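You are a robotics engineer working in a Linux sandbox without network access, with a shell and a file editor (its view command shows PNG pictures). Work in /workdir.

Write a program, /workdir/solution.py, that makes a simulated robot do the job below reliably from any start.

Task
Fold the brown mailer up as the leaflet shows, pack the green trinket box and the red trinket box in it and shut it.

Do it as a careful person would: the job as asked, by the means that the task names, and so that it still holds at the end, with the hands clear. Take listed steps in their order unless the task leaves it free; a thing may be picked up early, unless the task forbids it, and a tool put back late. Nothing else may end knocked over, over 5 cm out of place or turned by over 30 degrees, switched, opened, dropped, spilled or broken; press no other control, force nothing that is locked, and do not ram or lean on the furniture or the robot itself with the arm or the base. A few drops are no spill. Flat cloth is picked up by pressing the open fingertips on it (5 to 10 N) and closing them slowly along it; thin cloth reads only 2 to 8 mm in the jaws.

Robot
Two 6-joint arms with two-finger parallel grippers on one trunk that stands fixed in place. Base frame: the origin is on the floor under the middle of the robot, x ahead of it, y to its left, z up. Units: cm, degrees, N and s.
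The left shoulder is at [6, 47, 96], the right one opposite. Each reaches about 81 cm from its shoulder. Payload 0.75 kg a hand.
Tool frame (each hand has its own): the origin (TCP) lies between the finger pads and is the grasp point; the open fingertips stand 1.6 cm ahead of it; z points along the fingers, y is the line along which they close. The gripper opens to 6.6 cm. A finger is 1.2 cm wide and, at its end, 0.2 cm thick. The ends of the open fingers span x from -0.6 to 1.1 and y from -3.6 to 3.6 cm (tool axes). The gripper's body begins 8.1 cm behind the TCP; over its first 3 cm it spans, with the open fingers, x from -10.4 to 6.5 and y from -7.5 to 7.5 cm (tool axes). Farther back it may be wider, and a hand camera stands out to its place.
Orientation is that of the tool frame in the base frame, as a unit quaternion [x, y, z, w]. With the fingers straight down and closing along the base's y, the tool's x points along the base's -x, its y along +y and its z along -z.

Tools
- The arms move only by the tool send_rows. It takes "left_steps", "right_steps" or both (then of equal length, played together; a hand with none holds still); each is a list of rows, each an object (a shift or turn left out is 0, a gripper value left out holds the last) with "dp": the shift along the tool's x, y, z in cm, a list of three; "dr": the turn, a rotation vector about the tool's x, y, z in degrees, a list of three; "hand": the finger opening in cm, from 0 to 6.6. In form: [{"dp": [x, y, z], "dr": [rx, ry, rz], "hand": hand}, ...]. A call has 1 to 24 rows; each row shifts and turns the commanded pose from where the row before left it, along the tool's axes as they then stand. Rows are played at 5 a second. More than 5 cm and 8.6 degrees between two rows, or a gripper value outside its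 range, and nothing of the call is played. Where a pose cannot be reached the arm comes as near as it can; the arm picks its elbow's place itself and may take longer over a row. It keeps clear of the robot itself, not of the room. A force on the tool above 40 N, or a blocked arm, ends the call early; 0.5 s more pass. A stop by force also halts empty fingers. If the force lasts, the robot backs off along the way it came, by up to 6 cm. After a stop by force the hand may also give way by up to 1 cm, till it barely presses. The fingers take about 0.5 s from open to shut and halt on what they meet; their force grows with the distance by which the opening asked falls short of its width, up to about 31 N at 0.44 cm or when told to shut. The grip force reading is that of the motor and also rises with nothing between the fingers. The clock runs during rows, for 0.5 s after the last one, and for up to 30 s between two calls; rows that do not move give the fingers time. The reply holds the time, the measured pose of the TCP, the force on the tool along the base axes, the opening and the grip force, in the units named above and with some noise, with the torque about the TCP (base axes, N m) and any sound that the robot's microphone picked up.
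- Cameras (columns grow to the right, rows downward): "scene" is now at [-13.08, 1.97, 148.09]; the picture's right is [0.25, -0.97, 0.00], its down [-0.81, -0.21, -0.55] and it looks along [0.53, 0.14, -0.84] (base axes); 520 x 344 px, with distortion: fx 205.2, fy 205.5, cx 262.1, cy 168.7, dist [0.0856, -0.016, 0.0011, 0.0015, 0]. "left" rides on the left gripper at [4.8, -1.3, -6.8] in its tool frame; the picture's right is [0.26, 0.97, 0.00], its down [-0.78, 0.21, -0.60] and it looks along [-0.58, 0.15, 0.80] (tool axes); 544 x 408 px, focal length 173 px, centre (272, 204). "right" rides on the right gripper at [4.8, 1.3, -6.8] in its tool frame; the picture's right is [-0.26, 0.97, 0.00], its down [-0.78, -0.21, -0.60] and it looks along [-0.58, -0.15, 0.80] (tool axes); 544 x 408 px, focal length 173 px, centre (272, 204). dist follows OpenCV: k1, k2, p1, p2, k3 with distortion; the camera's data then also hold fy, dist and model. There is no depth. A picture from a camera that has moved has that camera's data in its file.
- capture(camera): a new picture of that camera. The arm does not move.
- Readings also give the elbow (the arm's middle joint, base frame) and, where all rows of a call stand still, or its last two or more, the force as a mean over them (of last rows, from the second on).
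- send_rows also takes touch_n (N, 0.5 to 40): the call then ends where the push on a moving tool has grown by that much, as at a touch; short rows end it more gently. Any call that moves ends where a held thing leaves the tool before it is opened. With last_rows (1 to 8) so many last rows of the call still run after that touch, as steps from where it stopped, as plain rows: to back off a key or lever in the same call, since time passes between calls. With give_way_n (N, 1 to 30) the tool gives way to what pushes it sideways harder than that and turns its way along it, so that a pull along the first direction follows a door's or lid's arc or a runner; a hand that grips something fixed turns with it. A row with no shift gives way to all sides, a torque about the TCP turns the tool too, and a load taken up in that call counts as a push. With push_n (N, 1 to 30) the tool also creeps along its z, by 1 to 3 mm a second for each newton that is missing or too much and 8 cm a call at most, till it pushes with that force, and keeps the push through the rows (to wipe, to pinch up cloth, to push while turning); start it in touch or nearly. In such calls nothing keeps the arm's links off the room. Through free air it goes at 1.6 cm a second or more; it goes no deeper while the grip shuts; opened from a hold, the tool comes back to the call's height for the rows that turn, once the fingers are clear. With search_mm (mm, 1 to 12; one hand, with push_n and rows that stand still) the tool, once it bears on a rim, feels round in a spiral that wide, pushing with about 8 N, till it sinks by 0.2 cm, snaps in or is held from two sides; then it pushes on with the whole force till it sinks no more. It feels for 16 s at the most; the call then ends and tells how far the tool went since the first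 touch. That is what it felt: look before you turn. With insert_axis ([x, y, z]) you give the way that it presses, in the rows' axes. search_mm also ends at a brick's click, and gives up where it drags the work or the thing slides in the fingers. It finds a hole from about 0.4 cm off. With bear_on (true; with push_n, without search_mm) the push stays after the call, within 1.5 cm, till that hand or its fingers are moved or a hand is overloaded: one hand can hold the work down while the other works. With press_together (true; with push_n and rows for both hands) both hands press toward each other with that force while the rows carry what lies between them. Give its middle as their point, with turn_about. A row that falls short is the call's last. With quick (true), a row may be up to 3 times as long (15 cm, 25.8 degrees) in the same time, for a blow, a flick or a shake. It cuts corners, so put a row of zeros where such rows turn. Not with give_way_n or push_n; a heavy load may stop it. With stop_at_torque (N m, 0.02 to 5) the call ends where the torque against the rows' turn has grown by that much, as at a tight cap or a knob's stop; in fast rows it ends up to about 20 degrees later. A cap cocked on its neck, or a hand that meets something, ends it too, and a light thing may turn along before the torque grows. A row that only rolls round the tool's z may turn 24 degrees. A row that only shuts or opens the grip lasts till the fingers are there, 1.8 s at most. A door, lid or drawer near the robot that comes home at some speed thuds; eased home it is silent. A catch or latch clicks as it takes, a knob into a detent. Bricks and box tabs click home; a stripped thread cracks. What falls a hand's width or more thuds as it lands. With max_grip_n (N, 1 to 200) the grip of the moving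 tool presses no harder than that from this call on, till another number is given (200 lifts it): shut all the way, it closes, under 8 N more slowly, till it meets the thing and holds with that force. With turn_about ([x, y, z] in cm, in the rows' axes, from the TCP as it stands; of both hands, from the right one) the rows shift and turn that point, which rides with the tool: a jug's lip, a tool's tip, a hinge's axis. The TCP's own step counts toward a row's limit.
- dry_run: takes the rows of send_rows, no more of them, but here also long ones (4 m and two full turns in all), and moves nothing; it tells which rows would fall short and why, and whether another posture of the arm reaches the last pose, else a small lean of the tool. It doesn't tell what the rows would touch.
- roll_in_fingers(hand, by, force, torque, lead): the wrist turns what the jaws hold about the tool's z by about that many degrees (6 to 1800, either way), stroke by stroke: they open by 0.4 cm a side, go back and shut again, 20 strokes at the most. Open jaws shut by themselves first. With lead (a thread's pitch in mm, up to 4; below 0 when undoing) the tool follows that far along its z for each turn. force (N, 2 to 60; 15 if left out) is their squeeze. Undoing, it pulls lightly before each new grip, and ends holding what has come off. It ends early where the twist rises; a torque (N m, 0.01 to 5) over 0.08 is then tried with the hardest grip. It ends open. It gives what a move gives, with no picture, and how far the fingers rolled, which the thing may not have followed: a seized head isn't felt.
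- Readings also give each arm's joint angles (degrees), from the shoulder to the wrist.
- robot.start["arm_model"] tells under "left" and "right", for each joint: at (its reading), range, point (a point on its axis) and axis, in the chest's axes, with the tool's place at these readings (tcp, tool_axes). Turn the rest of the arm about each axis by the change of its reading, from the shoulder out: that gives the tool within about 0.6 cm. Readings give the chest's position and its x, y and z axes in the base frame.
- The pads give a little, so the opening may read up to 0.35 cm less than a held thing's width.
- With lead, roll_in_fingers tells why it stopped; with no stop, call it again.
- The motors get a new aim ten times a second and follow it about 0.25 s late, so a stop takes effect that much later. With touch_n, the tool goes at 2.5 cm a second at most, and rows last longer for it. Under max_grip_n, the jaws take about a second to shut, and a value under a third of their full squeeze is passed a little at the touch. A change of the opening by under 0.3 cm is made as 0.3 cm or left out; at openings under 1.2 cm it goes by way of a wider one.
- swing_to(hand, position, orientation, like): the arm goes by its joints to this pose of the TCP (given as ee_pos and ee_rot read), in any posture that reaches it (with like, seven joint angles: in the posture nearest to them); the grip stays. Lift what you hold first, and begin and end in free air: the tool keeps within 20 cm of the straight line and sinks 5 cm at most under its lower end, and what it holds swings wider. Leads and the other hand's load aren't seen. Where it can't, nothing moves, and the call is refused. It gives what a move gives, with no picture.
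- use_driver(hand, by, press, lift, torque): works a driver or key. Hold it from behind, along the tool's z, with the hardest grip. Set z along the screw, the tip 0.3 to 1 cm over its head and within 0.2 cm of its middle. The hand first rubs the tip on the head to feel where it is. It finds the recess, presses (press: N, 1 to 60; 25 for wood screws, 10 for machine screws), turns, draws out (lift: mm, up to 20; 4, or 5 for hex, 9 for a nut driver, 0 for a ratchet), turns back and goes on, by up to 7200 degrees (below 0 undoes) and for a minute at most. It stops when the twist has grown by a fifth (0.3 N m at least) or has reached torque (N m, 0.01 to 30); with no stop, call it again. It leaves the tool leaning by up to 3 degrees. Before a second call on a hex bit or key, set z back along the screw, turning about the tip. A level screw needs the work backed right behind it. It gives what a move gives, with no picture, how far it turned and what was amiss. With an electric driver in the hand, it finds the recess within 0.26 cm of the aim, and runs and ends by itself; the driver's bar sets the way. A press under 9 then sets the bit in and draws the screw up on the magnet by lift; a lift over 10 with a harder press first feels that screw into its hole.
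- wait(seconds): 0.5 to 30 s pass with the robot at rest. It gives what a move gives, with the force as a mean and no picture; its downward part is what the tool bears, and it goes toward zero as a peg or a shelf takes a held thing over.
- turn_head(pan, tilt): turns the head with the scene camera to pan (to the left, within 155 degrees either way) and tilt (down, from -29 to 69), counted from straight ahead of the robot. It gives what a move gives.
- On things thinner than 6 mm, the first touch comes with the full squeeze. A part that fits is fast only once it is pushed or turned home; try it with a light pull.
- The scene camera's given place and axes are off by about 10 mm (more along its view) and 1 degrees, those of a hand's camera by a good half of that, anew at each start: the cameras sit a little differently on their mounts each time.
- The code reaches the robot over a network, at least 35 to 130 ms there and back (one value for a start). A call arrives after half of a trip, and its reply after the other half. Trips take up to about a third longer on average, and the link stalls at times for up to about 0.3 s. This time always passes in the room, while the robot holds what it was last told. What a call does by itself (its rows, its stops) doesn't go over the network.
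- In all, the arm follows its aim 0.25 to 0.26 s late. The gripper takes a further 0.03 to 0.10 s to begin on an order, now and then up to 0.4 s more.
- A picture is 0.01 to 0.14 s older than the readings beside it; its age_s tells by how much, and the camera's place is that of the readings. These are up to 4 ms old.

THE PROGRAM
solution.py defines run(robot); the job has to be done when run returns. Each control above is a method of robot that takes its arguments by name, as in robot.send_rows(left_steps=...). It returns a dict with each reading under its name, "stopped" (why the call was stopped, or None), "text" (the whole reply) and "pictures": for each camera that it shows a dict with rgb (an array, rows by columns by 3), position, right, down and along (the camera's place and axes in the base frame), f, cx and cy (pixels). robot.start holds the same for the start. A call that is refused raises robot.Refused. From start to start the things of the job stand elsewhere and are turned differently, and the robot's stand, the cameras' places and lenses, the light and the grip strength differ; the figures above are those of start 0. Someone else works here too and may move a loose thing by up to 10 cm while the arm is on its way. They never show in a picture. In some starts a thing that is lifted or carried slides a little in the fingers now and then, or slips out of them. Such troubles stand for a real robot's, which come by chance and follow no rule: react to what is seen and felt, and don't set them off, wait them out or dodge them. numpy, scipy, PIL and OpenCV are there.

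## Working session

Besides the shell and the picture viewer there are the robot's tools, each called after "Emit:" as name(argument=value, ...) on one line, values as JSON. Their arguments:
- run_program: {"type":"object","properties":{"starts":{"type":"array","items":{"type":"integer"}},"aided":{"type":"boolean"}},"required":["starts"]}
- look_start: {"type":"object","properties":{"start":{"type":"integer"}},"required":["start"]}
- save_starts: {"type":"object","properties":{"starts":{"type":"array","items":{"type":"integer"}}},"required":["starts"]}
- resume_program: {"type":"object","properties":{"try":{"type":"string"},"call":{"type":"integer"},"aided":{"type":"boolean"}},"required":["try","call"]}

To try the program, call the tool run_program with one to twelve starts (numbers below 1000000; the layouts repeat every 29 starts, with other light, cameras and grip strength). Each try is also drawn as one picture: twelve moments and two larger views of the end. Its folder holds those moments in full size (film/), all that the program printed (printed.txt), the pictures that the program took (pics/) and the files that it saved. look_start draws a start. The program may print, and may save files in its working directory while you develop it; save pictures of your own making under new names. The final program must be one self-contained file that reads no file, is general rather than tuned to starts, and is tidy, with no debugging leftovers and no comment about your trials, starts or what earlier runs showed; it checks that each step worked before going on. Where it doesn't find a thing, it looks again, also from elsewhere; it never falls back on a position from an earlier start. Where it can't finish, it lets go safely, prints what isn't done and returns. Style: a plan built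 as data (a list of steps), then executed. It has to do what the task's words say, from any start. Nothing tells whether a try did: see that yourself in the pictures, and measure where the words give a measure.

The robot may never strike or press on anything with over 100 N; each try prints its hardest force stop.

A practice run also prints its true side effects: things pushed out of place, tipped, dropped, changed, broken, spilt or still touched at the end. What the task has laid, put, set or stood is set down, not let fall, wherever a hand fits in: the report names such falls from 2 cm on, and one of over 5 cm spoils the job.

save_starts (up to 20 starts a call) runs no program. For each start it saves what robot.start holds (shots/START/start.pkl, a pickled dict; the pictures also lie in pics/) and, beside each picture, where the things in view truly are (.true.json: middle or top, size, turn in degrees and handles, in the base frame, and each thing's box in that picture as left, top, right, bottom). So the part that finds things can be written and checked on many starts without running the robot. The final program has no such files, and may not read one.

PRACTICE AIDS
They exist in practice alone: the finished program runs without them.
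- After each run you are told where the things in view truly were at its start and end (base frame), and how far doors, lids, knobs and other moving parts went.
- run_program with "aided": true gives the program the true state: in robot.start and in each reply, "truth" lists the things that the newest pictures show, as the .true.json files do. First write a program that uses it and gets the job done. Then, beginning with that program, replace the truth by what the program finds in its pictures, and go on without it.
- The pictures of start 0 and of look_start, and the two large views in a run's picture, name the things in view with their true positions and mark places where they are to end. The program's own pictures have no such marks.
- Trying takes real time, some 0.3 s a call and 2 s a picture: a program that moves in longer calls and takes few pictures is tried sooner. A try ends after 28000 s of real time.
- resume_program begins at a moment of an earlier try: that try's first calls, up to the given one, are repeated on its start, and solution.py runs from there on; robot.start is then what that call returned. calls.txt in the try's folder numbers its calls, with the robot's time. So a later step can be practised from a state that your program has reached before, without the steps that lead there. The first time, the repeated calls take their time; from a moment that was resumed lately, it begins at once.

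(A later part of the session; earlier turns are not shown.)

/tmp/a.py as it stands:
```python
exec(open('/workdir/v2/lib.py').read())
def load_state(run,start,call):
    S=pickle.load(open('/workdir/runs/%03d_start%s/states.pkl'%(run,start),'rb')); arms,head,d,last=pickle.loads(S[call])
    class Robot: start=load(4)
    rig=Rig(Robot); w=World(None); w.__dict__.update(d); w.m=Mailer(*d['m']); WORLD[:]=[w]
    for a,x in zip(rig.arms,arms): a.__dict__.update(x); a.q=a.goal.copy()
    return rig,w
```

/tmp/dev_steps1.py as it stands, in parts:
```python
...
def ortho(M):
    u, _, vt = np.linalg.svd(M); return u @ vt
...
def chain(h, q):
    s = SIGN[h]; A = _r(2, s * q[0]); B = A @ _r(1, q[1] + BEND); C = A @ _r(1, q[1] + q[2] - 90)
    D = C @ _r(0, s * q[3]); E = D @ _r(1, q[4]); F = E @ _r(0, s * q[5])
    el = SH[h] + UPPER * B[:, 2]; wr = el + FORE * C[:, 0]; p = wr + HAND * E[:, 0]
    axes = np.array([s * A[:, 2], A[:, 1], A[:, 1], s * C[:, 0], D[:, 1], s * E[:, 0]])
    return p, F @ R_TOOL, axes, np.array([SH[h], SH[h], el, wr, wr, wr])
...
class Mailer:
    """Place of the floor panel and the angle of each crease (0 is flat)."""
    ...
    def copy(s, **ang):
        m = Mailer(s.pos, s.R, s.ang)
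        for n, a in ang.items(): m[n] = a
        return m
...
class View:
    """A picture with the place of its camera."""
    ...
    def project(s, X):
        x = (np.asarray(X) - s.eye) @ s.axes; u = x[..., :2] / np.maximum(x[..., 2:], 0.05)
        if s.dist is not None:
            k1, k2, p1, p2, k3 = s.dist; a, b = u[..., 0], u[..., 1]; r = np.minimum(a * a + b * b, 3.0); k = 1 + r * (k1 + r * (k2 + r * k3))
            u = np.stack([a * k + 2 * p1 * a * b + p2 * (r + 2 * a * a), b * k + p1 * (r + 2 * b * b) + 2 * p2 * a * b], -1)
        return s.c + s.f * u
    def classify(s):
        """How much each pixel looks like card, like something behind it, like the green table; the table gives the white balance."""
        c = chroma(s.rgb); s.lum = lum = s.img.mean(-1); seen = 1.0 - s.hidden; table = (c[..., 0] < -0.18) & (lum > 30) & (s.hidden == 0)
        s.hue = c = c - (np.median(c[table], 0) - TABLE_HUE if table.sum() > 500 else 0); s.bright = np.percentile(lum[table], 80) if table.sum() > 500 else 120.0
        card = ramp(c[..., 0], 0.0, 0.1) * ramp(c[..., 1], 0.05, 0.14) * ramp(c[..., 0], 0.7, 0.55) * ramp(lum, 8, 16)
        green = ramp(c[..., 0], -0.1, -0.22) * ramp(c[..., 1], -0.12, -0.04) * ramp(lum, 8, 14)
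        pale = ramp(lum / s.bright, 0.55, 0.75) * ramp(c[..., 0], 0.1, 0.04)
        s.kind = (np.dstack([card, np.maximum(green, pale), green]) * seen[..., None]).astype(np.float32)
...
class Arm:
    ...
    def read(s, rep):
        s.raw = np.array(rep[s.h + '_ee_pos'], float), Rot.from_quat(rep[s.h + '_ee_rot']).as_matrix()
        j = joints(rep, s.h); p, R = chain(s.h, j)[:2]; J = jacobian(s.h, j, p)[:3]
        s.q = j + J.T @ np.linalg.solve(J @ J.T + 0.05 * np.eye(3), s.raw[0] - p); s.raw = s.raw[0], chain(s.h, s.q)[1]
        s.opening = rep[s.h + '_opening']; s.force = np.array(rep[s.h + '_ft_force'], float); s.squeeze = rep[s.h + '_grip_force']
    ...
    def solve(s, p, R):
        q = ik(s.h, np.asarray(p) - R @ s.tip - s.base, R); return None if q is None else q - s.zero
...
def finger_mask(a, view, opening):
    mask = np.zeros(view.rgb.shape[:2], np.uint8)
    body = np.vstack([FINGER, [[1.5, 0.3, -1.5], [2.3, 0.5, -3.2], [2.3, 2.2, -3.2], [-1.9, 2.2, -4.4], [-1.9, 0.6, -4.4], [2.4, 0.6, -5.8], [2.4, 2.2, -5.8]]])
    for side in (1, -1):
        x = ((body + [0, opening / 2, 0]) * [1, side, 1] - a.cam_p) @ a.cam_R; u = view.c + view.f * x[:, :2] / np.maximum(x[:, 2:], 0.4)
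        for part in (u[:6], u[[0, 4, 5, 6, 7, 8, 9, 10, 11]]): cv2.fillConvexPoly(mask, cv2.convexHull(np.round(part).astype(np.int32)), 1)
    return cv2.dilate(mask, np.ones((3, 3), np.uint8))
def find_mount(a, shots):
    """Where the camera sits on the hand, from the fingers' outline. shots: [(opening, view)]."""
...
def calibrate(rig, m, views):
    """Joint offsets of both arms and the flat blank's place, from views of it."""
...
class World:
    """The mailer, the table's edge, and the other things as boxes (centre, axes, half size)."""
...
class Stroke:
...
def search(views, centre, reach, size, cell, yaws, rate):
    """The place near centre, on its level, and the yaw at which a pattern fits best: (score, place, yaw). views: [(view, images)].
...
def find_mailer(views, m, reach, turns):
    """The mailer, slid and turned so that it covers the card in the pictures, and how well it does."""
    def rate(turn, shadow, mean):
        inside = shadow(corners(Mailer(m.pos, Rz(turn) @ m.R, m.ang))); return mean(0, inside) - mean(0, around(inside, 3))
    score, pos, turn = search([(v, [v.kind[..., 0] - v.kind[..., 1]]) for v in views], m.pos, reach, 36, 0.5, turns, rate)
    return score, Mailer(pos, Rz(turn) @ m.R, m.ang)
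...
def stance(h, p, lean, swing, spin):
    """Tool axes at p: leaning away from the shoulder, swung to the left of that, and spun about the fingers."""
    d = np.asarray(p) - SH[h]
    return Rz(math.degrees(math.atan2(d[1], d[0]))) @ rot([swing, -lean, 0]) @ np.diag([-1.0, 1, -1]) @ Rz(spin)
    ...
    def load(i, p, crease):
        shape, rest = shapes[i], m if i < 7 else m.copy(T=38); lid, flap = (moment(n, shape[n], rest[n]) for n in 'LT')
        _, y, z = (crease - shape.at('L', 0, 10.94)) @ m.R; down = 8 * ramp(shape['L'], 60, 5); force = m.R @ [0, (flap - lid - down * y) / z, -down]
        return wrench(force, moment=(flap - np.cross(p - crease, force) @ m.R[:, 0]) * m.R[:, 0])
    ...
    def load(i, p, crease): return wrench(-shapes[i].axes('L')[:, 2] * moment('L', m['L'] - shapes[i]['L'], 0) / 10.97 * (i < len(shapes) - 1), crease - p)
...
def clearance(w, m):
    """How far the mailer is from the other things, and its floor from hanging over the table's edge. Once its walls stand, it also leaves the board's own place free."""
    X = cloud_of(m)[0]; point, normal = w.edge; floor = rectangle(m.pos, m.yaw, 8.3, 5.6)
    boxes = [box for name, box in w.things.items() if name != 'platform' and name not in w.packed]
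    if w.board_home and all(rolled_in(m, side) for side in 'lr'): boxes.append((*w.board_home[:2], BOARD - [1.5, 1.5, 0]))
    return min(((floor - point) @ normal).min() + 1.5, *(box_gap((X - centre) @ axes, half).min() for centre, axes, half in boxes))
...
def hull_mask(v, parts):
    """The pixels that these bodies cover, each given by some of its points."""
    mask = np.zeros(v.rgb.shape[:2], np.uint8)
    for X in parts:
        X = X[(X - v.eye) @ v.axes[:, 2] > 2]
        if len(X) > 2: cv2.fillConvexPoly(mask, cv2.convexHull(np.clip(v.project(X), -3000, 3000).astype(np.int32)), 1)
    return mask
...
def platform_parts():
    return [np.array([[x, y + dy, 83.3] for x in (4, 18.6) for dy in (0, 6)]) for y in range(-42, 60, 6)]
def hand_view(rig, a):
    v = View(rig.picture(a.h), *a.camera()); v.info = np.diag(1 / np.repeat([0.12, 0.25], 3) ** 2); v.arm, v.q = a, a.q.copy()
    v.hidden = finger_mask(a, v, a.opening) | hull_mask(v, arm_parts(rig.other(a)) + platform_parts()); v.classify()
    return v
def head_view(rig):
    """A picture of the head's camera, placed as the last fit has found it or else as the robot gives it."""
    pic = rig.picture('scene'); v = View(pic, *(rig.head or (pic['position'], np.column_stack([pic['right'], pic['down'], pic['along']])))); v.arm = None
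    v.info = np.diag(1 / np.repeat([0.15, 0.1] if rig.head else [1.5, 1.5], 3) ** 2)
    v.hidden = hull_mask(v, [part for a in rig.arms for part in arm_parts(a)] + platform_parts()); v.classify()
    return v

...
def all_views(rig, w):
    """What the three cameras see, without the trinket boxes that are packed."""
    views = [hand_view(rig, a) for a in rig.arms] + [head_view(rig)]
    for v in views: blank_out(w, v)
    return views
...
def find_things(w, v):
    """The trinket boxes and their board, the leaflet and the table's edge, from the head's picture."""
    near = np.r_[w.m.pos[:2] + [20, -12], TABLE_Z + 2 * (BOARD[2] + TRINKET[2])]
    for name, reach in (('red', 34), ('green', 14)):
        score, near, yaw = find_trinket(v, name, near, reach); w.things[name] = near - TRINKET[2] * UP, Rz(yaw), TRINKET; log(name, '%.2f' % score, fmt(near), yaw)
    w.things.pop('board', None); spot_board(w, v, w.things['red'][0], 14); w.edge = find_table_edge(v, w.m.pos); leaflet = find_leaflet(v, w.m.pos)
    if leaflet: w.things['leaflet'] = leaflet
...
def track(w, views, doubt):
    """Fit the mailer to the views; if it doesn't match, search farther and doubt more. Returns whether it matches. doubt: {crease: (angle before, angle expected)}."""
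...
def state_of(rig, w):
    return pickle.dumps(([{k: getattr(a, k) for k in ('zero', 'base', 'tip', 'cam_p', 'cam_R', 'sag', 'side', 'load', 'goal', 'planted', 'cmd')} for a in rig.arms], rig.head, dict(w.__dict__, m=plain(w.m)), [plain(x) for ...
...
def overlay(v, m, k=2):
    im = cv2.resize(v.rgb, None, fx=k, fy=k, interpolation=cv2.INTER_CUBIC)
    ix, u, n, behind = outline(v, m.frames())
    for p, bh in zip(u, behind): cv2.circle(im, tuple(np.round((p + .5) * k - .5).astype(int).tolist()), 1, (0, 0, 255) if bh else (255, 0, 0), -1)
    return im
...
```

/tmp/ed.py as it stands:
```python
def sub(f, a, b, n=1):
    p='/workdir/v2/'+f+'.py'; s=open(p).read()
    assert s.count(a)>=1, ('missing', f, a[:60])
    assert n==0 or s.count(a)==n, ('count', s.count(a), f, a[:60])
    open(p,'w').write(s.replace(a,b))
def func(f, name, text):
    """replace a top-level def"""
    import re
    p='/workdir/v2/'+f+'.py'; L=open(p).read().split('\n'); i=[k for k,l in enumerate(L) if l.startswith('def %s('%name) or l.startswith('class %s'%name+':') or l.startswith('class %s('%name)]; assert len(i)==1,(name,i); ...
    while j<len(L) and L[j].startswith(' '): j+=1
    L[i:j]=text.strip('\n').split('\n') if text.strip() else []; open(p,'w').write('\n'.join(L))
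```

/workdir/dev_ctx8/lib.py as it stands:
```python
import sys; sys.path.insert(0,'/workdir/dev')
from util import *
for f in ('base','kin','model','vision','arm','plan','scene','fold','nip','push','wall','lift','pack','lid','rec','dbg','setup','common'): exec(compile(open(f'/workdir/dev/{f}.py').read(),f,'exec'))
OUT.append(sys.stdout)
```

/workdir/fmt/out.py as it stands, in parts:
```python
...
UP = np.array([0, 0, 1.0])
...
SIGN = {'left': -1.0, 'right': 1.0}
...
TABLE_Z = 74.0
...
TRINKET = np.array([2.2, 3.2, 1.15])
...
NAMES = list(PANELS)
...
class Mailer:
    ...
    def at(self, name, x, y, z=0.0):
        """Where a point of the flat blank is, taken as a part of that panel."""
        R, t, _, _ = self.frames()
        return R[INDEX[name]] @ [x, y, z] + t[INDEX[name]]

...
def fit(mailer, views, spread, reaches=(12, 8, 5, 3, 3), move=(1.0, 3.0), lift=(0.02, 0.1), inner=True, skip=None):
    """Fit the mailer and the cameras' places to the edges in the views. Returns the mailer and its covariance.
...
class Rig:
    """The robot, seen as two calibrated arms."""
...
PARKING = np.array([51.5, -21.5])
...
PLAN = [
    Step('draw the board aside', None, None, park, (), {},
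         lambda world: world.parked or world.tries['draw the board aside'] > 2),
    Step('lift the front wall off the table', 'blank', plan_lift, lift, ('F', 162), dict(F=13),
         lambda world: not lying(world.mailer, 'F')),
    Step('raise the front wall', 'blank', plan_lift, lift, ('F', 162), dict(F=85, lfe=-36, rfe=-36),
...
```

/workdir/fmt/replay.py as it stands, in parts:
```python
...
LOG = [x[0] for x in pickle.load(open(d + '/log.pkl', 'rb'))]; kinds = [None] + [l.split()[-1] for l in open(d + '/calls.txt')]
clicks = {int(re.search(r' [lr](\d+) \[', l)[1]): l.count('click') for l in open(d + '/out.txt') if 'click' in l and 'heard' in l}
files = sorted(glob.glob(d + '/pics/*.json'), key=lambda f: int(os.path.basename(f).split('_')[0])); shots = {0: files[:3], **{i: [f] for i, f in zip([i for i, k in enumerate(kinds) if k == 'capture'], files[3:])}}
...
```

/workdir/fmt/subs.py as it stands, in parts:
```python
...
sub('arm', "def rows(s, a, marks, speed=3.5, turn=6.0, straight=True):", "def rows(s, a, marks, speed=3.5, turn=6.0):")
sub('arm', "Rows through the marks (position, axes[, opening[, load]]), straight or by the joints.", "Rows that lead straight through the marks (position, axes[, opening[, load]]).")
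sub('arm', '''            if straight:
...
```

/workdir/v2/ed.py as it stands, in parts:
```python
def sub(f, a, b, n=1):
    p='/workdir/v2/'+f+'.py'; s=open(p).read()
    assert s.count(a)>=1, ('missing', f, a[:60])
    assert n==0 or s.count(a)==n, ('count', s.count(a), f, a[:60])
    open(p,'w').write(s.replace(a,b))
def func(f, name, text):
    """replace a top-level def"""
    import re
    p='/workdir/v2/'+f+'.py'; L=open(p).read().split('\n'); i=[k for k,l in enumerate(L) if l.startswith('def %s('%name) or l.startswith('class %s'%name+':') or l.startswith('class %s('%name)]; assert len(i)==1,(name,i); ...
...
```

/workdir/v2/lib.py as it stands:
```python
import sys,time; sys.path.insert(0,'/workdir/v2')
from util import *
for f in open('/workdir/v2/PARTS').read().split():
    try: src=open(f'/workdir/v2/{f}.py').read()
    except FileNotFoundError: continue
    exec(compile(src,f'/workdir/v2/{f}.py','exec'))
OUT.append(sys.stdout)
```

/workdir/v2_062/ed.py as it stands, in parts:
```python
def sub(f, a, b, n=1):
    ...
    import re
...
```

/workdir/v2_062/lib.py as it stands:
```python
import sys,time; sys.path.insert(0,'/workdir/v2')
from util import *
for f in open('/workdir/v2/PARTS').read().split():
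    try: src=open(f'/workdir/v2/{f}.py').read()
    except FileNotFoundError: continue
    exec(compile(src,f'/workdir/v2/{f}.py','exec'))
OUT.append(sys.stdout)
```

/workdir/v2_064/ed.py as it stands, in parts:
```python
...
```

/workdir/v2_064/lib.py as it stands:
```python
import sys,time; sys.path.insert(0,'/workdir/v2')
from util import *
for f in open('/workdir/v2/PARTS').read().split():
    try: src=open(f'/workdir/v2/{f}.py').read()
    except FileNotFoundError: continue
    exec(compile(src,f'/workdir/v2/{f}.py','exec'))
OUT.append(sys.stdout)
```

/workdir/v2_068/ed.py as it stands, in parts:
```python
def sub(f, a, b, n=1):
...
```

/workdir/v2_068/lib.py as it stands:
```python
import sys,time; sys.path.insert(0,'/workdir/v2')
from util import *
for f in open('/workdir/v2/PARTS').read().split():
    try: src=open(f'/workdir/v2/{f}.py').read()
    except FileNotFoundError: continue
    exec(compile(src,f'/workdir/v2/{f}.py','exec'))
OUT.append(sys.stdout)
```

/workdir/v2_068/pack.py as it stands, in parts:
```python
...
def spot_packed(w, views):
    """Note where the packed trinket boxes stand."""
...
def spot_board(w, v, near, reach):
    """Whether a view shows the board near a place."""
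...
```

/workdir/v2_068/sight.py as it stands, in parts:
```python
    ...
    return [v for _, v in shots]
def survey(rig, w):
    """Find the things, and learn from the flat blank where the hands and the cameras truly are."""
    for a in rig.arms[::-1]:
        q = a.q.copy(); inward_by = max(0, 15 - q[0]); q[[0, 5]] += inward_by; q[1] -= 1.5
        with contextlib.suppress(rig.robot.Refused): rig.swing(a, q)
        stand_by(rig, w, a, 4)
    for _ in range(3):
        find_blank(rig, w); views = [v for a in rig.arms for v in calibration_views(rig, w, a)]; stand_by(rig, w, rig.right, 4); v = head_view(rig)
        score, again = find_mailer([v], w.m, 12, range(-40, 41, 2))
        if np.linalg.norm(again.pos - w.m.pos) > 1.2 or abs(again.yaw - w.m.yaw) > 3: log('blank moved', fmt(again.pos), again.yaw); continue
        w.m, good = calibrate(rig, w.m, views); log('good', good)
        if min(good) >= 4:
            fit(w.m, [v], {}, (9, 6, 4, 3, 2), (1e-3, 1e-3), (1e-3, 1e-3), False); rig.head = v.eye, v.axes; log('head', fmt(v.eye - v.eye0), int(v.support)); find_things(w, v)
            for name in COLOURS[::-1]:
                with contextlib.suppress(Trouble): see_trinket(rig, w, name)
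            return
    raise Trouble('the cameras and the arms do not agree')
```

```bash
cd /workdir && cat > /tmp/f85.py <<'E'
exec(open('/tmp/a.py').read())
import glob,json
from PIL import Image, ImageDraw
d='/workdir/runs/069_start85/pics/'
def view(k):
    f=glob.glob(d+'%s_*.png'%k)[0]; pic=dict(json.load(open(f[:-3]+'json')),rgb=np.array(Image.open(f).convert('RGB')))
    v=View(pic,pic['position'],np.column_stack([pic['right'],pic['down'],pic['along']])); v.arm='scene' not in f
    dark=((v.img.max(-1)<45)&(v.img[...,0]<v.img[...,2]+6)).astype(np.uint8); v.hidden=cv2.dilate(cv2.morphologyEx(dark,cv2.MORPH_OPEN,np.ones((5,5),np.uint8)),np.ones((3,3),np.uint8)); v.classify(); v.info=np.diag(1/np.repeat([1.5,3],3)**2)
    return v
class W: pass
ims=[]
for ks in (('1093','1094','1095'),('1121','1122','1123'),('1205','1206','1207'),('1290','1291','1292')):
    V=[view(k) for k in ks]; m=Mailer([37,0,TABLE_Z+THICK/2],Rz(-80)).copy(**{n:90 for n in NAMES[1:]}).copy(L=2,T=35 if ks[0]!='1093' else 0)
    s,m=find_mailer(V[2:],m,12,range(-30,31,3))
    for v in V[:2]:
        s,o=find_mailer([v],m,9,range(-20,21,2)); t=m.R@o.R.T; v.eye,v.axes=m.pos+t@(v.eye-o.pos),t@v.axes
    for T0 in (m['T'],):
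        mm=fit(m,V,{'L':6,'T':20,'lw':4,'rw':4},(12,9,7,5,4,3,3))[0]
    print(ks,fmt(mm.pos),'%.0f L %.1f T %.1f lw %.0f rw %.0f'%(mm.yaw,mm['L'],mm['T'],mm['lw'],mm['rw']),[int(v.support) for v in V])
    for v in V[:2]:
        c=v.project(mm.pos+7*UP).astype(int)*2; o=overlay(v,mm); o=np.pad(o,((200,200),(200,200),(0,0))); ims.append(Image.fromarray(o[c[1]:c[1]+400,c[0]:c[0]+400]))
S=Image.new('RGB',(1600,800))
for i,im in enumerate(ims): S.paste(im,((i%4)*400,(i//4)*400))
S.save('/tmp/s.png')
E
cd /tmp && python3 /tmp/f85.py
```

```text
('1093', '1094', '1095') 40.0 2.8 74.1 -72 L 6.3 T 33.6 lw 91 rw 93 [230, 242, 184]
('1121', '1122', '1123') 40.2 3.5 74.1 -75 L 6.0 T 33.0 lw 89 rw 91 [224, 48, 167]
('1205', '1206', '1207') 46.9 4.6 74.1 -74 L 7.6 T 29.8 lw 90 rw 91 [214, 173, 115]
('1290', '1291', '1292') 41.3 3.2 74.1 -72 L 8.6 T 25.9 lw 91 rw 93 [194, 201, 175]
```

View /tmp/s.png

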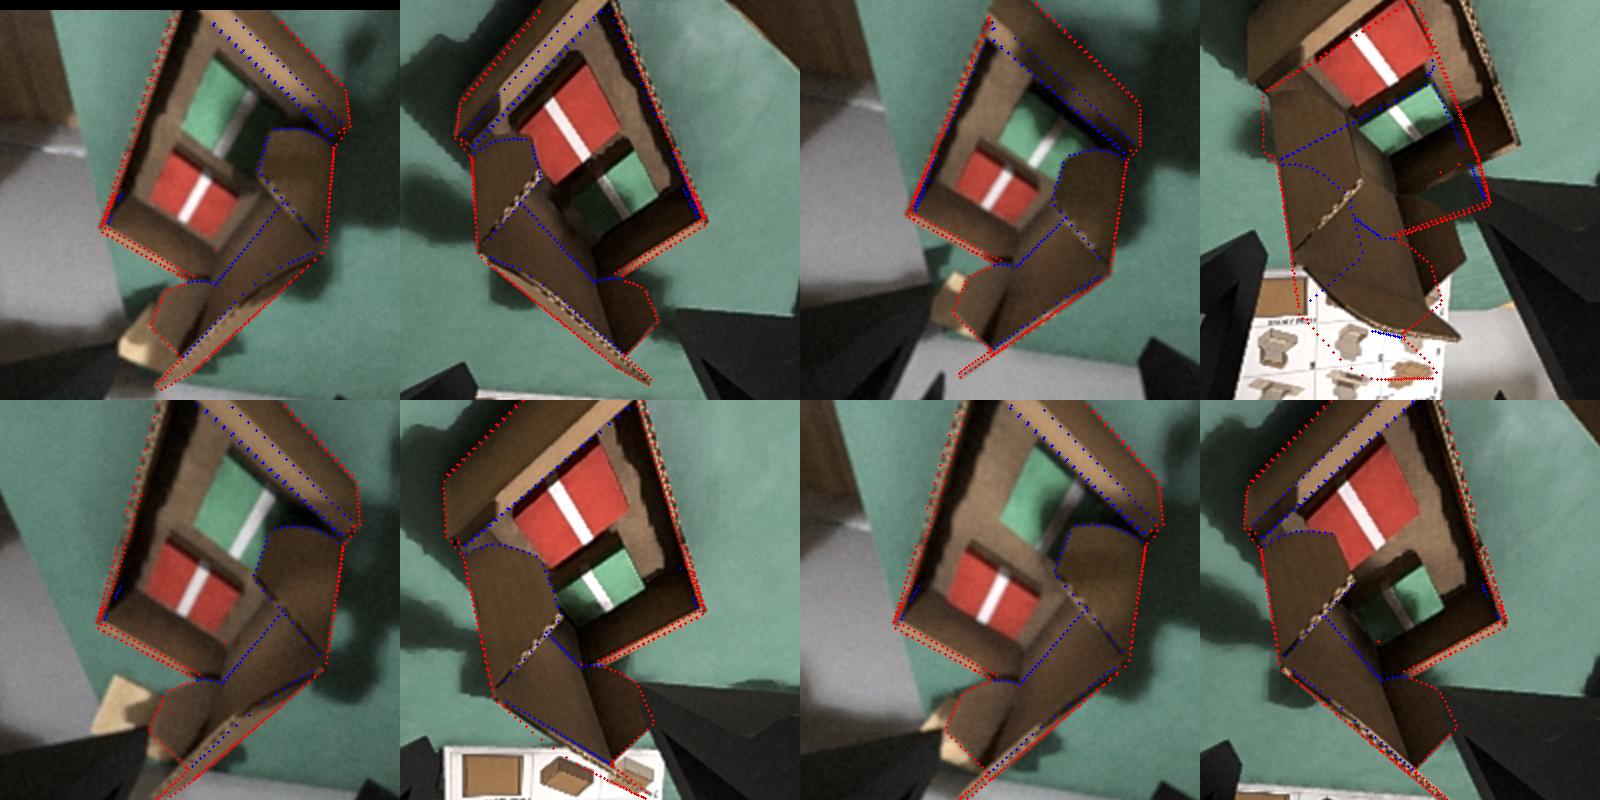

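```bash
cd /workdir
cat v2/lib.py v2/kin.py; grep -n 'CAM_P\|CAM_R' v2/base.py v2/kin.py | cut -c1-300; cat runs/069_start85/pics/012_left.json | tr -d '\n ' ; echo; ls runs/069_start85/pics | grep png | sort -n | head -22 | tr '\n' ' '; grep -n -A22 '^class World' v2/plan.py | cut -c1-260; cat v2/board.py | head -50
```

```text
import sys,time; sys.path.insert(0,'/workdir/v2')
from util import *
for f in open('/workdir/v2/PARTS').read().split():
    try: src=open(f'/workdir/v2/{f}.py').read()
    except FileNotFoundError: continue
    exec(compile(src,f'/workdir/v2/{f}.py','exec'))
OUT.append(sys.stdout)

SIGN = {'left': -1.0, 'right': 1.0}
R_TOOL = np.array([[0, 0, 1.], [0, 1, 0], [-1, 0, 0]])
UPPER, BEND, FORE, HAND = 30.594, 11.31, 30.0, 19.97
def _r(ax, a):
    c, s = math.cos(math.radians(a)), math.sin(math.radians(a))
    if ax == 0: return np.array([[1, 0, 0], [0, c, -s], [0, s, c]])
    if ax == 1: return np.array([[c, 0, s], [0, 1, 0], [-s, 0, c]])
    return np.array([[c, -s, 0], [s, c, 0], [0, 0, 1]])
def chain(h, q):
    s = SIGN[h]; A = _r(2, s * q[0]); B = A @ _r(1, q[1] + BEND); C = A @ _r(1, q[1] + q[2] - 90)
    D = C @ _r(0, s * q[3]); E = D @ _r(1, q[4]); F = E @ _r(0, s * q[5])
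    el = SH[h] + UPPER * B[:, 2]; wr = el + FORE * C[:, 0]; p = wr + HAND * E[:, 0]
    axes = np.array([s * A[:, 2], A[:, 1], A[:, 1], s * C[:, 0], D[:, 1], s * E[:, 0]])
    return p, F @ R_TOOL, axes, np.array([SH[h], SH[h], el, wr, wr, wr])
def ik(h, p, R):
    s = SIGN[h]; w = np.asarray(p) - HAND * R[:, 2] - SH[h]; r = math.hypot(w[0], w[1]); d = math.hypot(r, w[2])
    c = (d * d - UPPER ** 2 - FORE ** 2) / (2 * UPPER * FORE)
    if abs(c) > 1: return None
    e = math.acos(c); a = math.atan2(r, w[2]) - math.atan2(FORE * math.sin(e), UPPER + FORE * math.cos(e))
    head = math.degrees(math.atan2(w[1], w[0])); q1 = math.degrees(a) - BEND; q2 = math.degrees(e) + BEND
    W = (_r(2, head) @ _r(1, q1 + q2 - 90)).T @ R @ R_TOOL.T
    return np.array([s * head, q1, q2, s * math.degrees(math.atan2(W[1, 0], -W[2, 0])), math.degrees(math.acos(max(-1, min(1, W[0, 0])))), s * math.degrees(math.atan2(W[0, 1], W[0, 2]))])
def joints(rep, h):
    j = rep[h + '_joint angles']; return np.array(j[:2] + j[3:], float)
v2/base.py:31:CAM_R = {'left': ortho(np.array([[0.26, 0.97, 0], [-0.78, 0.21, -0.6], [-0.58, 0.15, 0.8]]).T),
v2/base.py:33:CAM_P = {'left': np.array([4.8, -1.3, -6.8]), 'right': np.array([4.8, 1.3, -6.8])}
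{"position":[29.15,17.5,95.81],"right":[0.654,0.7554,-0.0398],"down":[0.543,-0.4323,0.7198],"along":[0.5266,-0.4924,-0.693],"f":172.7,"cx":272.0,"cy":204.0,"age_s":0.091}
000_left.png 000_right.png 000_scene.png 007_scene.png 012_left.png 015_left.png 019_left.png 023_left.png 027_left.png 029_left.png 036_right.png 040_right.png 044_right.png 048_right.png 050_right.png 053_right.png 057_scene.png 060_right.png 063_right.png 067_left.png 068_right.png 069_scene.png 44:class World:
45-    """The mailer, the table's edge, and the other things as boxes (centre, axes, half size)."""
46-    def __init__(s, m):
47-        s.m = m; s.edge = None; s.pressed, s.clicks = collections.Counter(), collections.Counter(); s.packed, s.fallen = set(), set(); s.stage = s.board_home = None; s.parked = s.lid_down = False; s.tries = collections.Counter(); s.tried, s.failed = [], [];
48-    def having(s, m):
49-        """The same world with the mailer, and what is packed in it, in another place or shape."""
50-        other, turn = copy.copy(s), m.R @ s.m.R.T; other.m, other.things = m, dict(s.things)
51-        for name in s.packed:
52-            centre, axes, half = s.things[name]; other.things[name] = m.pos + turn @ (centre - s.m.pos), turn @ axes, half
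53-        return other
54-    def gaps(s, posture, cloud, touch):
55-        fingers, body = posture.fingers, posture.body
56-        yield min(body[:, 2].min() - TABLE_Z - 1.2, 9 if 'table' in touch else fingers[:, 2].min() - TABLE_Z - 0.2)
57-        close, finger_gap, body_gap = posture.near(cloud[0]); allowed = np.array([n in touch for n in NAMES])
58-        yield min(body_gap.min(initial=9) - 0.7, finger_gap[~allowed[cloud[1][close]]].min(initial=9) - 0.4)
59-        yield cdist(cloud[0][cloud[0][:, 2] > posture.forearm[:, 2].min() - 7], posture.forearm[5:]).min(initial=9) - 5.4
60-        for name, (centre, axes, half) in s.things.items():
61-            yield min(box_gap((body - centre) @ axes, half).min() - 1.0, box_gap((posture.forearm - centre) @ axes, half).min() - 5.0,
62-                      9 if name in touch else box_gap((fingers - centre) @ axes, half).min() - 0.6)
63-        if posture.held:
64-            centre, axes, half = posture.held; yield min(box_gap(((cloud[0] - posture.p) @ posture.R - centre) @ axes, half).min(), posture.p[2] - TABLE_Z - 4.0) - 0.5
65-    def room(s, posture, cloud=None, touch=(), other=None, least=-np.inf):
66-        """By how much the arm is clearer than it has to be. touch: what the fingers may meet."""

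PARKING = np.array([51.5, -21.5])
SHIFTS = np.array(list(itertools.product(np.arange(-30, 31.0), np.arange(-36, 25.0), [0])))
def riders(w, name):
    """What goes along when a thing is slid: the board with all that stands on it, or a trinket box alone."""
    carried = ['board'] + [colour for colour in COLOURS if ground_under(w, w.things[colour][0]) > TABLE_Z + 0.5]
    return carried if name in carried else [name]
def berth(w, names, shift):
    """How far these things keep from the mailer and from the other loose things while they are slid."""
    grid = np.array(list(itertools.product(np.linspace(-1, 1, 5), np.linspace(-1, 1, 5), [-0.8])))
    X = np.vstack([cloud_of(w.m)[0]] + [centre + grid * half @ axes.T for name, (centre, axes, half) in w.things.items() if name in ('board', *COLOURS) and name not in names])
    return min(box_gap((X - centre - t * shift) @ axes * [1, 1, 0.5], half).min() for centre, axes, half in map(w.things.get, names) for t in np.linspace(0, 1, 7))
def way_to_park(w, names):
    """The shift that brings the trinket boxes nearest to where they are easy to grasp, and leaves them well on the table."""
    point, normal = w.edge; least = min(1.0, berth(w, names, np.zeros(3)) - 0.2)
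    inside = np.min([(w.things[name][0] + SHIFTS - point) @ normal - (5 if name == 'board' else 3.5) for name in names], 0)
    off = np.max([np.linalg.norm((w.things[name][0] + SHIFTS)[:, :2] - PARKING, axis=1) for name in names[1:] or names], 0)
    shifts = SHIFTS[np.argsort(off + 0.15 * np.linalg.norm(SHIFTS, axis=1) + 100 * (inside < 0))[:200]]
    return next((shift for shift in shifts if berth(w, names, shift) > least), np.zeros(3))
def slide_options(rig, w, names, shift, turn):
    """Fingers that lean the way they go would dig in, so they may do so only a little. Where both tips can bear, they stand apart to steer the thing."""
    pivot = w.things[names[0]][0]; steps = np.linspace(0, 1, math.ceil(np.linalg.norm(shift) / 4) + 1)
    leans = [(lean, R, 2.0 * (abs(R[2, 1]) < 0.01)) for lean, R in attitudes((0, 15, 28, 38, 46), 30) if lean < 30 or R[:, 2] @ unit(shift) < 0.1]
    def make(spot, R, opening):
        marks = [Mark(pivot + t * shift + Rz(t * turn) @ (spot - pivot) - lowest(R, opening) * UP, Rz(t * turn) @ R, opening, w.m) for t in steps]
        return [Mark(marks[0].p + 3 * UP, R, opening, w.m), *marks]
    for a, (centre, _, half), share, (lean, R, opening) in itertools.product(rig.arms, map(w.things.get, names[1:] or names), (0, 0.5), leans):
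        spot = centre + half[2] * UP + share * min(half[:2]) * unit((SH[a.h] - centre) * [1, 1, 0])
        effort = max(reach_cost(a, spot, R), reach_cost(a, spot + shift, Rz(turn) @ R)); aside = abs(np.cross(spot - pivot, unit(shift))[2])
        if effort < 4: yield option((lean / 35) ** 2 + 1.2 * share + aside / 8 + 0.8 * (opening == 0), a, make, spot, R, opening, counted=effort)
def slide_things(rig, w, names, shift, turn=0.0):
    """The shut fingers press on the top of one of these things and slide them, as far as the hand gets in one go."""
    bare = w.having(w.m); bare.things = {name: box for name, box in w.things.items() if name not in names}
    for share in (1, 0.7, 0.4):
        for stroke in strokes(bare, slide_options(rig, w, names, share * shift, share * turn)):
            a, (first, *rest) = stroke.arm, stroke.marks[1:]; describe(w, stroke); begin(rig, w, stroke)
            rig.move(a, [(first.p + 0.7 * UP, first.R)], speed=1.0); rig.settle(a); rig.move(a, [(first.p, first.R, None, -5.5 * UP)], speed=0.4); trace(rig, a, 'on', True)
            if abs(a.pose()[0][2] - first.p[2]) > 0.6: raise Moved('the fingers did not land on it')
            rig.move(a, [(k.p, k.R, None, 2.2 * unit(shift) - 5.5 * UP) for k in rest], speed=0.8, turn=3); trace(rig, a, 'drawn', True); withdraw(rig, a, 4 * UP)
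            for name in names:
                centre, axes, half = w.things[name]; w.things[name] = centre + share * shift, Rz(share * turn) @ axes, half
            return
    raise NoRoom('the hands cannot slide the ' + names[0])
def park(rig, w, stroke):
    """Slide the board to where it is out of the mailer's way and the trinket boxes are within easy reach."""
    w.board_home = w.board_home or w.things['board']; names = riders(w, 'board'); shift = way_to_park(w, names); log('    park', fmt(shift))
    try:
        if np.linalg.norm(shift) > 2.5: slide_things(rig, w, names, shift)
    except Trouble as trouble: log('  TROUBLE', trouble); recover(rig, w)
    for name in COLOURS: see_trinket(rig, w, name)
```

Emit:
save_starts(starts=[85])

```text
shots/85: start.pkl, pics/000_scene.true.json, pics/000_right.true.json, pics/000_left.true.json
```

```bash
cd /workdir && python3 - <<'E'
exec(open('/workdir/v2/ed.py').read())
sub('sight', '''            fit(w.m, [v], {}, (9, 6, 4, 3, 2), (1e-3, 1e-3), (1e-3, 1e-3), False); rig.head = v.eye, v.axes; log('head', fmt(v.eye - v.eye0), int(v.support)); find_things(w, v)
''', '''            place_head(rig, v, again, w.m); find_things(w, v)
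''')
sub('sight', '''def survey(rig, w):''', '''def place_head(rig, v, seen, m):
    """Learn where the head's camera truly is, from a picture in which the blank m seems to lie elsewhere."""
    turn = m.R @ seen.R.T; v.eye, v.axes = m.pos + turn @ (v.eye - seen.pos), turn @ v.axes
    fit(m, [v], {}, (6, 5, 4, 3, 2), (1e-3, 1e-3), (1e-3, 1e-3), False); rig.head = v.eye, v.axes; log('head', fmt(v.eye - v.eye0), int(v.support))
def survey(rig, w):''')
E
cat > /tmp/h.py <<'E'
exec(open('/tmp/a.py').read())
import glob,json,re,os
from PIL import Image
ims=[]
for d in ['070_start90','064_start36','066_start61','068_start70','068_start75','066_start59','068_start81','068_start71']:
    d='/workdir/runs/'+d; txt=open(d+'/out.txt').read(); b=[float(x) for x in re.search(r'blank \S+ (.*)',txt)[1].split()]; c=[float(x) for x in re.search(r'cal (\S+ \S+ \S+) \|',txt)[1].split()]
    m=Mailer([b[0]+c[0],b[1]+c[1],TABLE_Z+THICK/2],Rz(b[3]+c[2])); m0=Mailer([b[0],b[1],TABLE_Z+THICK/2],Rz(b[3]))
    f=sorted(glob.glob(d+'/pics/*scene.png'),key=lambda f:int(os.path.basename(f).split('_')[0]))[2]
    pic=dict(json.load(open(f[:-3]+'json')),rgb=np.array(Image.open(f).convert('RGB')))
    class R: pass
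    for new in (0,1):
        v=View(pic,pic['position'],np.column_stack([pic['right'],pic['down'],pic['along']])); v.arm=None; v.info=np.diag(1/np.repeat([1.5,1.5],3)**2); v.hidden=hull_mask(v,platform_parts()); v.classify()
        if new: place_head(R,v,find_mailer([v],m0,12,range(-40,41,2))[1],m)
        else: fit(m,[v],{},(9,6,4,3,2),(1e-3,1e-3),(1e-3,1e-3),False); print(d[-11:],'old',fmt(v.eye-v.eye0),int(v.support),end='  ')
        c=v.project(m.pos+6*m.R[:,1]).astype(int)*3; o=overlay(v,m,3); ims.append(Image.fromarray(o[c[1]-130:c[1]+130,c[0]-200:c[0]+200]))
S=Image.new('RGB',(1600,1040))
for i,im in enumerate(ims): S.paste(im,((i%4)*400,(i//4)*260))
S.save('/tmp/s.png')
E
cd /tmp && python3 /tmp/h.py
```

```text
070_start90 old 0.8 0.2 0.2 35  head -3.5 -0.4 1.6 157
064_start36 old 0.6 0.2 0.4 34  head 0.5 0.2 0.4 35
066_start61 old -0.3 0.1 0.6 47  head -0.3 0.1 0.6 47
068_start70 old 0.3 -0.1 -0.2 50  head 0.3 -0.1 -0.2 50
068_start75 old -1.3 -0.3 0.9 37  head -1.3 -0.2 0.7 32
066_start59 old -0.4 -0.5 1.0 68  head -0.4 -0.5 1.0 68
068_start81 old 0.0 -0.1 -0.6 75  head 0.0 -0.1 -0.6 76
068_start71 old -1.3 0.3 -0.1 192  head -1.3 0.3 -0.1 192
```

View /tmp/s.png

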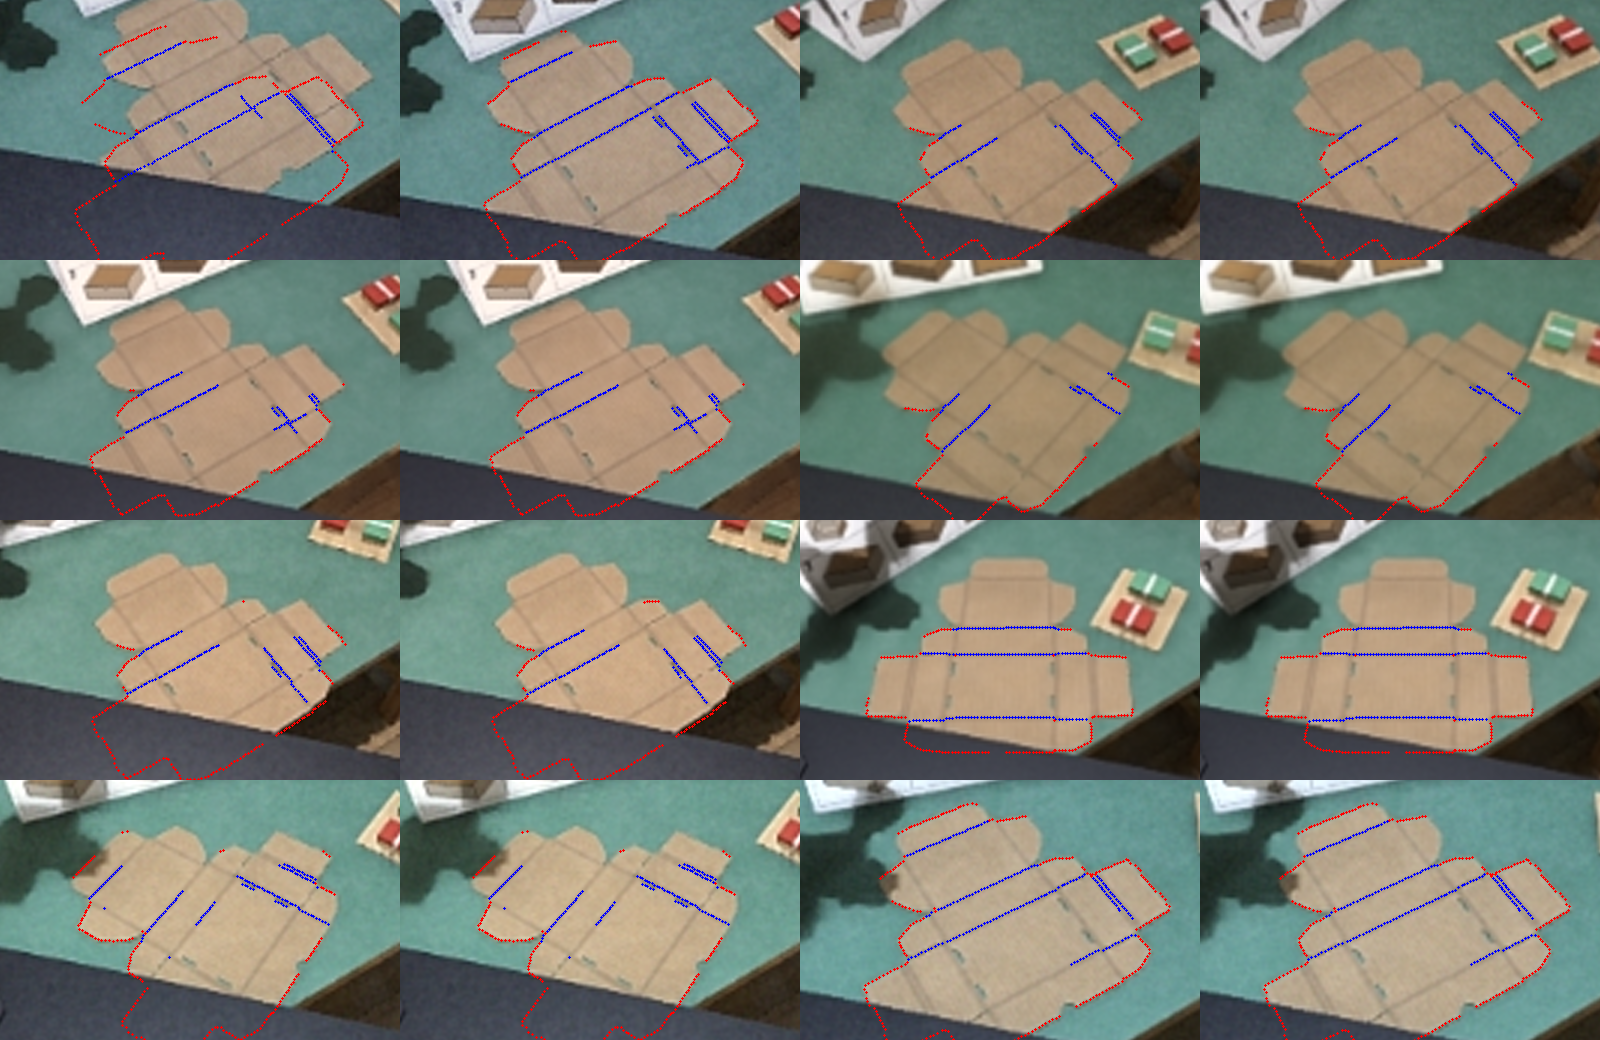

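```bash
cd /workdir && cat > /tmp/r85.py <<'E'
exec(open('/tmp/a.py').read())
import glob,json,os,base64
from PIL import Image
run,start,like=sys.argv[1],int(sys.argv[2]),(68,81,None)
S0=pickle.load(open('/workdir/shots/%d/start.pkl'%start,'rb'))
class Robot: start=S0
rig=Rig(Robot); w=World(Mailer([40,10,TABLE_Z+THICK/2],np.eye(3))); WORLD[:]=[w]
mount={}
for a in rig.arms:
    p,R=a.raw; c=S0['pictures'][a.h]; mount[a.h]=R.T@(np.array(c['position'])-p),R.T@np.column_stack([c['right'],c['down'],c['along']])
files=sorted(glob.glob('/workdir/runs/%s/pics/*.png'%run),key=lambda f:int(os.path.basename(f).split('_')[0]))[3:]
def pic(f): return dict(json.load(open(f[:-3]+'json')),rgb=np.array(Image.open(f).convert('RGB')))
def setarm(a,f):
    c=pic(f); R=ortho(np.column_stack([c['right'],c['down'],c['along']]))@mount[a.h][1].T; a.q=ik(a.h,np.array(c['position'])-R@mount[a.h][0],R); rig.picture=lambda n:c
for a in rig.arms: p=np.array([30,3-39*SIGN[a.h],105.]); a.q=a.solve(p,stance(a.h,p,5,0,0))
rest={a:a.q.copy() for a in rig.arms}
rig.picture=lambda n:pic(files[0]); v=head_view(rig); s,w.m=find_mailer([v],w.m,24,range(-180,180,4)); print(s,w.m.pos,w.m.yaw)
views=[]
for a,fs in zip(rig.arms,(files[1:7],files[7:13])):
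    shots=[]
    for k,f in enumerate(fs):
        assert a.h in f; setarm(a,f); a.opening=(6.59,4.0)[k%2]; shots.append((a.opening,hand_view(rig,a)))
    find_mount(a,shots)
    for o,v in shots: v.hidden=finger_mask(a,v,o); v.classify(); views.append(v)
    a.q=rest[a]; a.opening=6.6
rig.picture=lambda n:pic(files[13]); v=head_view(rig); s,again=find_mailer([v],w.m,12,range(-40,41,2))
w.m,good=calibrate(rig,w.m,views); print(good); place_head(rig,v,again,w.m); find_things(w,v); w.board_home=w.things['board']; w.parked=True
n=int(sys.argv[3]); trio=[f for f in files if n-2<=int(os.path.basename(f).split('_')[0])<=n]
for a,f in zip(rig.arms,trio): setarm(a,f); a.goal=a.q.copy(); a.opening=6.6; a.cmd=chain(a.h,a.q)[:2]
rig.picture=lambda name:pic([f for f in trio if name in f][0])
w.m=Mailer([38,2,TABLE_Z+THICK/2],Rz(-75)).copy(**{k:90 for k in NAMES[1:]}).copy(L=0,T=0)
views=all_views(rig,w); w.m=find_mailer(views,w.m,10,range(-30,31,3))[1]
w.packed={'red','green'}
for name,x in (('green',-2.7),('red',2.7)): w.things[name]=w.m.at('floor',x,0,1.3),w.m.R@Rz(90),TRINKET
spot_board(w,views[-1],np.r_[PARKING,TABLE_Z],14)
views=all_views(rig,w); print(track(w,views,{'rw':(0,89)})); spot_packed(w,views); print(w.m.pos,w.m.yaw,w.m.ang.round(),[int(v.support) for v in views]); rig.head=views[-1].eye,views[-1].axes
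r2,w2=load_state(68,81,max(pickle.load(open('/workdir/runs/068_start81/states.pkl','rb')))); w.pressed,w.clicks,w.stage=w2.pressed,w2.clicks,'lid'; WORLD[:]=[w]
print([s.what for s in PLAN if not s.done(w)]); print({k:((b[0]-w.m.pos)@w.m.R).round(1) for k,b in w.things.items()}, clearance(w,w.m))
pickle.dump({int(sys.argv[4]):state_of(rig,w)},open('/workdir/runs/%s/states.pkl'%run,'wb'))
E
cd /tmp && python3 /tmp/r85.py 069_start85 85 1065 1028; cd /workdir; grep -n -A32 '^def spot_packed' v2/pack.py | cut -c1-250; sed -n '/^def lid_has_room/,$p' v2/pack.py | cut -c1-250 | head -30
```

```text
1.2334526777267456 [29.5  13.   74.14] -64.0
mount left 0.68 -0.49 -0.55 0.03 -0.13 0.05 0.08
mount right 0.06 0.63 -1.32 -0.18 0.73 -0.17 0.07
cal 1.3 1.2 1.3 0.7 2.6 1.4 1.6 2.3 1.6 3.7 1.0 1.2 [154, 159, 175, 143, 113, 134, 211, 147, 156, 152, 124, 190]
cal 0.3 0.4 -1.6 | -1.4 -0.4 0.5 3.9 1.0 2.3 | 0.6 0.3 -0.4 -2.1 2.7 1.1
[np.int64(6), np.int64(6)]
head 0.2 0.5 0.3 137
red 1.62 52.0 -5.2 76.9 108
green 1.17 50.1 1.7 76.9 106
    board 0.97 51.2 -2.0 74.6 104
    board 0.81 54.7 -20.3 74.6 104
True
    trinket green 1.00 [39.4 0.0 75.4] 112
    trinket green 1.00 [39.3 0.0 75.4] 112
    trinket red 1.84 [39.6 -0.5 75.4] 106
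    trinket red 1.87 [39.4 -0.3 75.4] 108
[38.22  2.3  74.14] -74.19002472320133 [ 0. 90. 90.  0.  0. 90. 90. 90. 90. 90. 90. 90. 90. 90. 90. 90. 92.] [228, 218, 180]
['fold the tuck flap', 'tuck the lid in', 'press the lid shut', 'put the board back']
{'platform': array([ -8.2, -37.4,  -0.1]), 'red': array([3. , 0.5, 1.3]), 'green': array([-2.8,  0.4,  1.3]), 'board': array([26.2,  9.7,  0.2]), 'leaflet': array([-40.2,  41. ,   9.7])} 0.9832864856126333
14:def spot_packed(w, views):
15-    """Note where the packed trinket boxes stand."""
16-    for name in w.packed:
17-        boxes = [box for score, box in (spot_trinket(w, name, v, w.m.pos, 6) for v in views if v.arm) if score > SURE and in_mailer(w, box[0])]
18-        if boxes: w.things[name] = np.mean([box[0] for box in boxes], 0), *boxes[0][1:]
19-def spot_board(w, v, near, reach):
20-    """Whether a view shows the board near a place."""
21-    score, top, yaw = find_board(v, w.m, near, reach); log('    board %.2f' % score, fmt(top), yaw); seen = score > (0.5 if np.linalg.norm((top - near)[:2]) < 1.5 else 0.68)
22-    if seen or 'board' not in w.things: w.things['board'] = top - BOARD[2] * UP, Rz(yaw), BOARD
23-    return seen
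24-def look_down_on(rig, w, centre):
25-    """The right hand's view of a place, with the left hand out of its way."""
26-    a = rig.right; toward = SH[a.h] - centre; azimuth = math.degrees(math.atan2(toward[1], toward[0]))
27-    if np.linalg.norm((rig.left.pose()[0] - centre)[:2]) < 12: stand_by(rig, w, rig.left)
28-    views = [((turn / 40) ** 2 + ((elevation - 68) / 20) ** 2 + ((distance - 20) / 8) ** 2, azimuth + turn, elevation, distance)
29-             for turn, elevation, distance in itertools.product((0, -25, -50), (45, 52, 60, 68, 76), (20, 25, 30))]
30-    go_and_see(rig, w, a, centre, views, 2.0); v = hand_view(rig, a); keep_view(w, v)
31-    return v
32-def see_upside_down(rig, w, name):
33-    """A trinket box that has fallen on one of the mailer's walls may lie upside down inside."""
34-    score, top, yaw = find_underside(look_down_on(rig, w, w.m.pos), w.m.at('floor', 0, 0, THICK / 2 + 2 * TRINKET[2]), 6); log('    underside %.2f' % score, fmt((top - w.m.pos) @ w.m.R))
35-    if score < 1.6 or w.m['F'] < 80 or not in_mailer(w, top): raise Trouble('the %s trinket box is nowhere to be seen' % name)
36-    return top - TRINKET[2] * UP, Rz(yaw), TRINKET
37-def see_trinket(rig, w, name):
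38-    """Find a trinket box from close by. If it isn't there, look in the mailer and, with the head's camera, all round."""
39-    near = expected = w.things[name][0]; set_in_mailer = in_mailer(w, near) and name not in w.fallen
40-    for turn in range(5):
41-        v = look_down_on(rig, w, near)
42-        if not in_mailer(w, near): spot_board(w, v, w.things['board'][0], 6)
43-        score, box = spot_trinket(w, name, v, near, 1.5 if set_in_mailer and not turn else 14)
44-        if score > SURE or (score > 0.7 and set_in_mailer and np.linalg.norm(box[0] - expected) < 1.2):
45-            w.things[name] = box; near, last = box[0], near
46-            if np.linalg.norm((near - last)[:2]) < 6: break
def lid_has_room(w): return w.m['L'] > 14 or not any(stray(w, name).any() for name in w.packed)
def nudge_options(rig, w):
    name = max(w.packed, key=lambda name: np.linalg.norm(stray(w, name))); m, (centre, _, half), shift = w.m, w.things[name], stray(w, name)
    def make(spot, R):
        p = spot - lowest(R, 0) * UP
        return [Mark(p - 5 * R[:, 2], R, 0, m), Mark(p, R, 0, m, w.packed), Mark(p + shift, R, 0, m, w.packed)]
    for a, inward, (lean, R) in itertools.product(rig.arms, (0.4, 1.2), attitudes((0, 14, 28, 40), 45)):
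        spot = centre + half[2] * UP + inward * unit(shift); effort = reach_cost(a, spot, R)
        if effort < 3: yield option((lean / 35) ** 2 + inward / 3, a, make, spot, R, counted=effort)
def plan_nudge(rig, w): return choose_pair(rig, w, nudge_options(rig, w), box_holds(w.m))
def nudge(rig, w, stroke):
    """The shut fingers press on a trinket box and draw it off the wall, while the other hand holds the mailer down."""
    a, (_, first, last) = stroke.arm, stroke.marks; hold_down(rig, w, stroke.hold, 14); approach(rig, w, stroke); way = unit(last.p - first.p)
    rig.move(a, [(first.p + 0.7 * UP, first.R)], speed=1.0); rig.settle(a); rig.move(a, [(first.p, first.R, None, -4.5 * UP)], speed=0.4); trace(rig, a, 'on', True)
    for force in np.arange(1.0, 6, 0.8):
        rig.move(a, [(last.p, last.R, None, force * way - 4.5 * UP)], speed=0.4); trace(rig, a, 'nudged %.1f' % force, True)
        if (last.p - a.pose()[0]) @ way < 0.2: break
    withdraw(rig, a, 1.5 * UP, 1.5 * UP - 4 * last.R[:, 2]); let_go(rig, stroke.hold)
```

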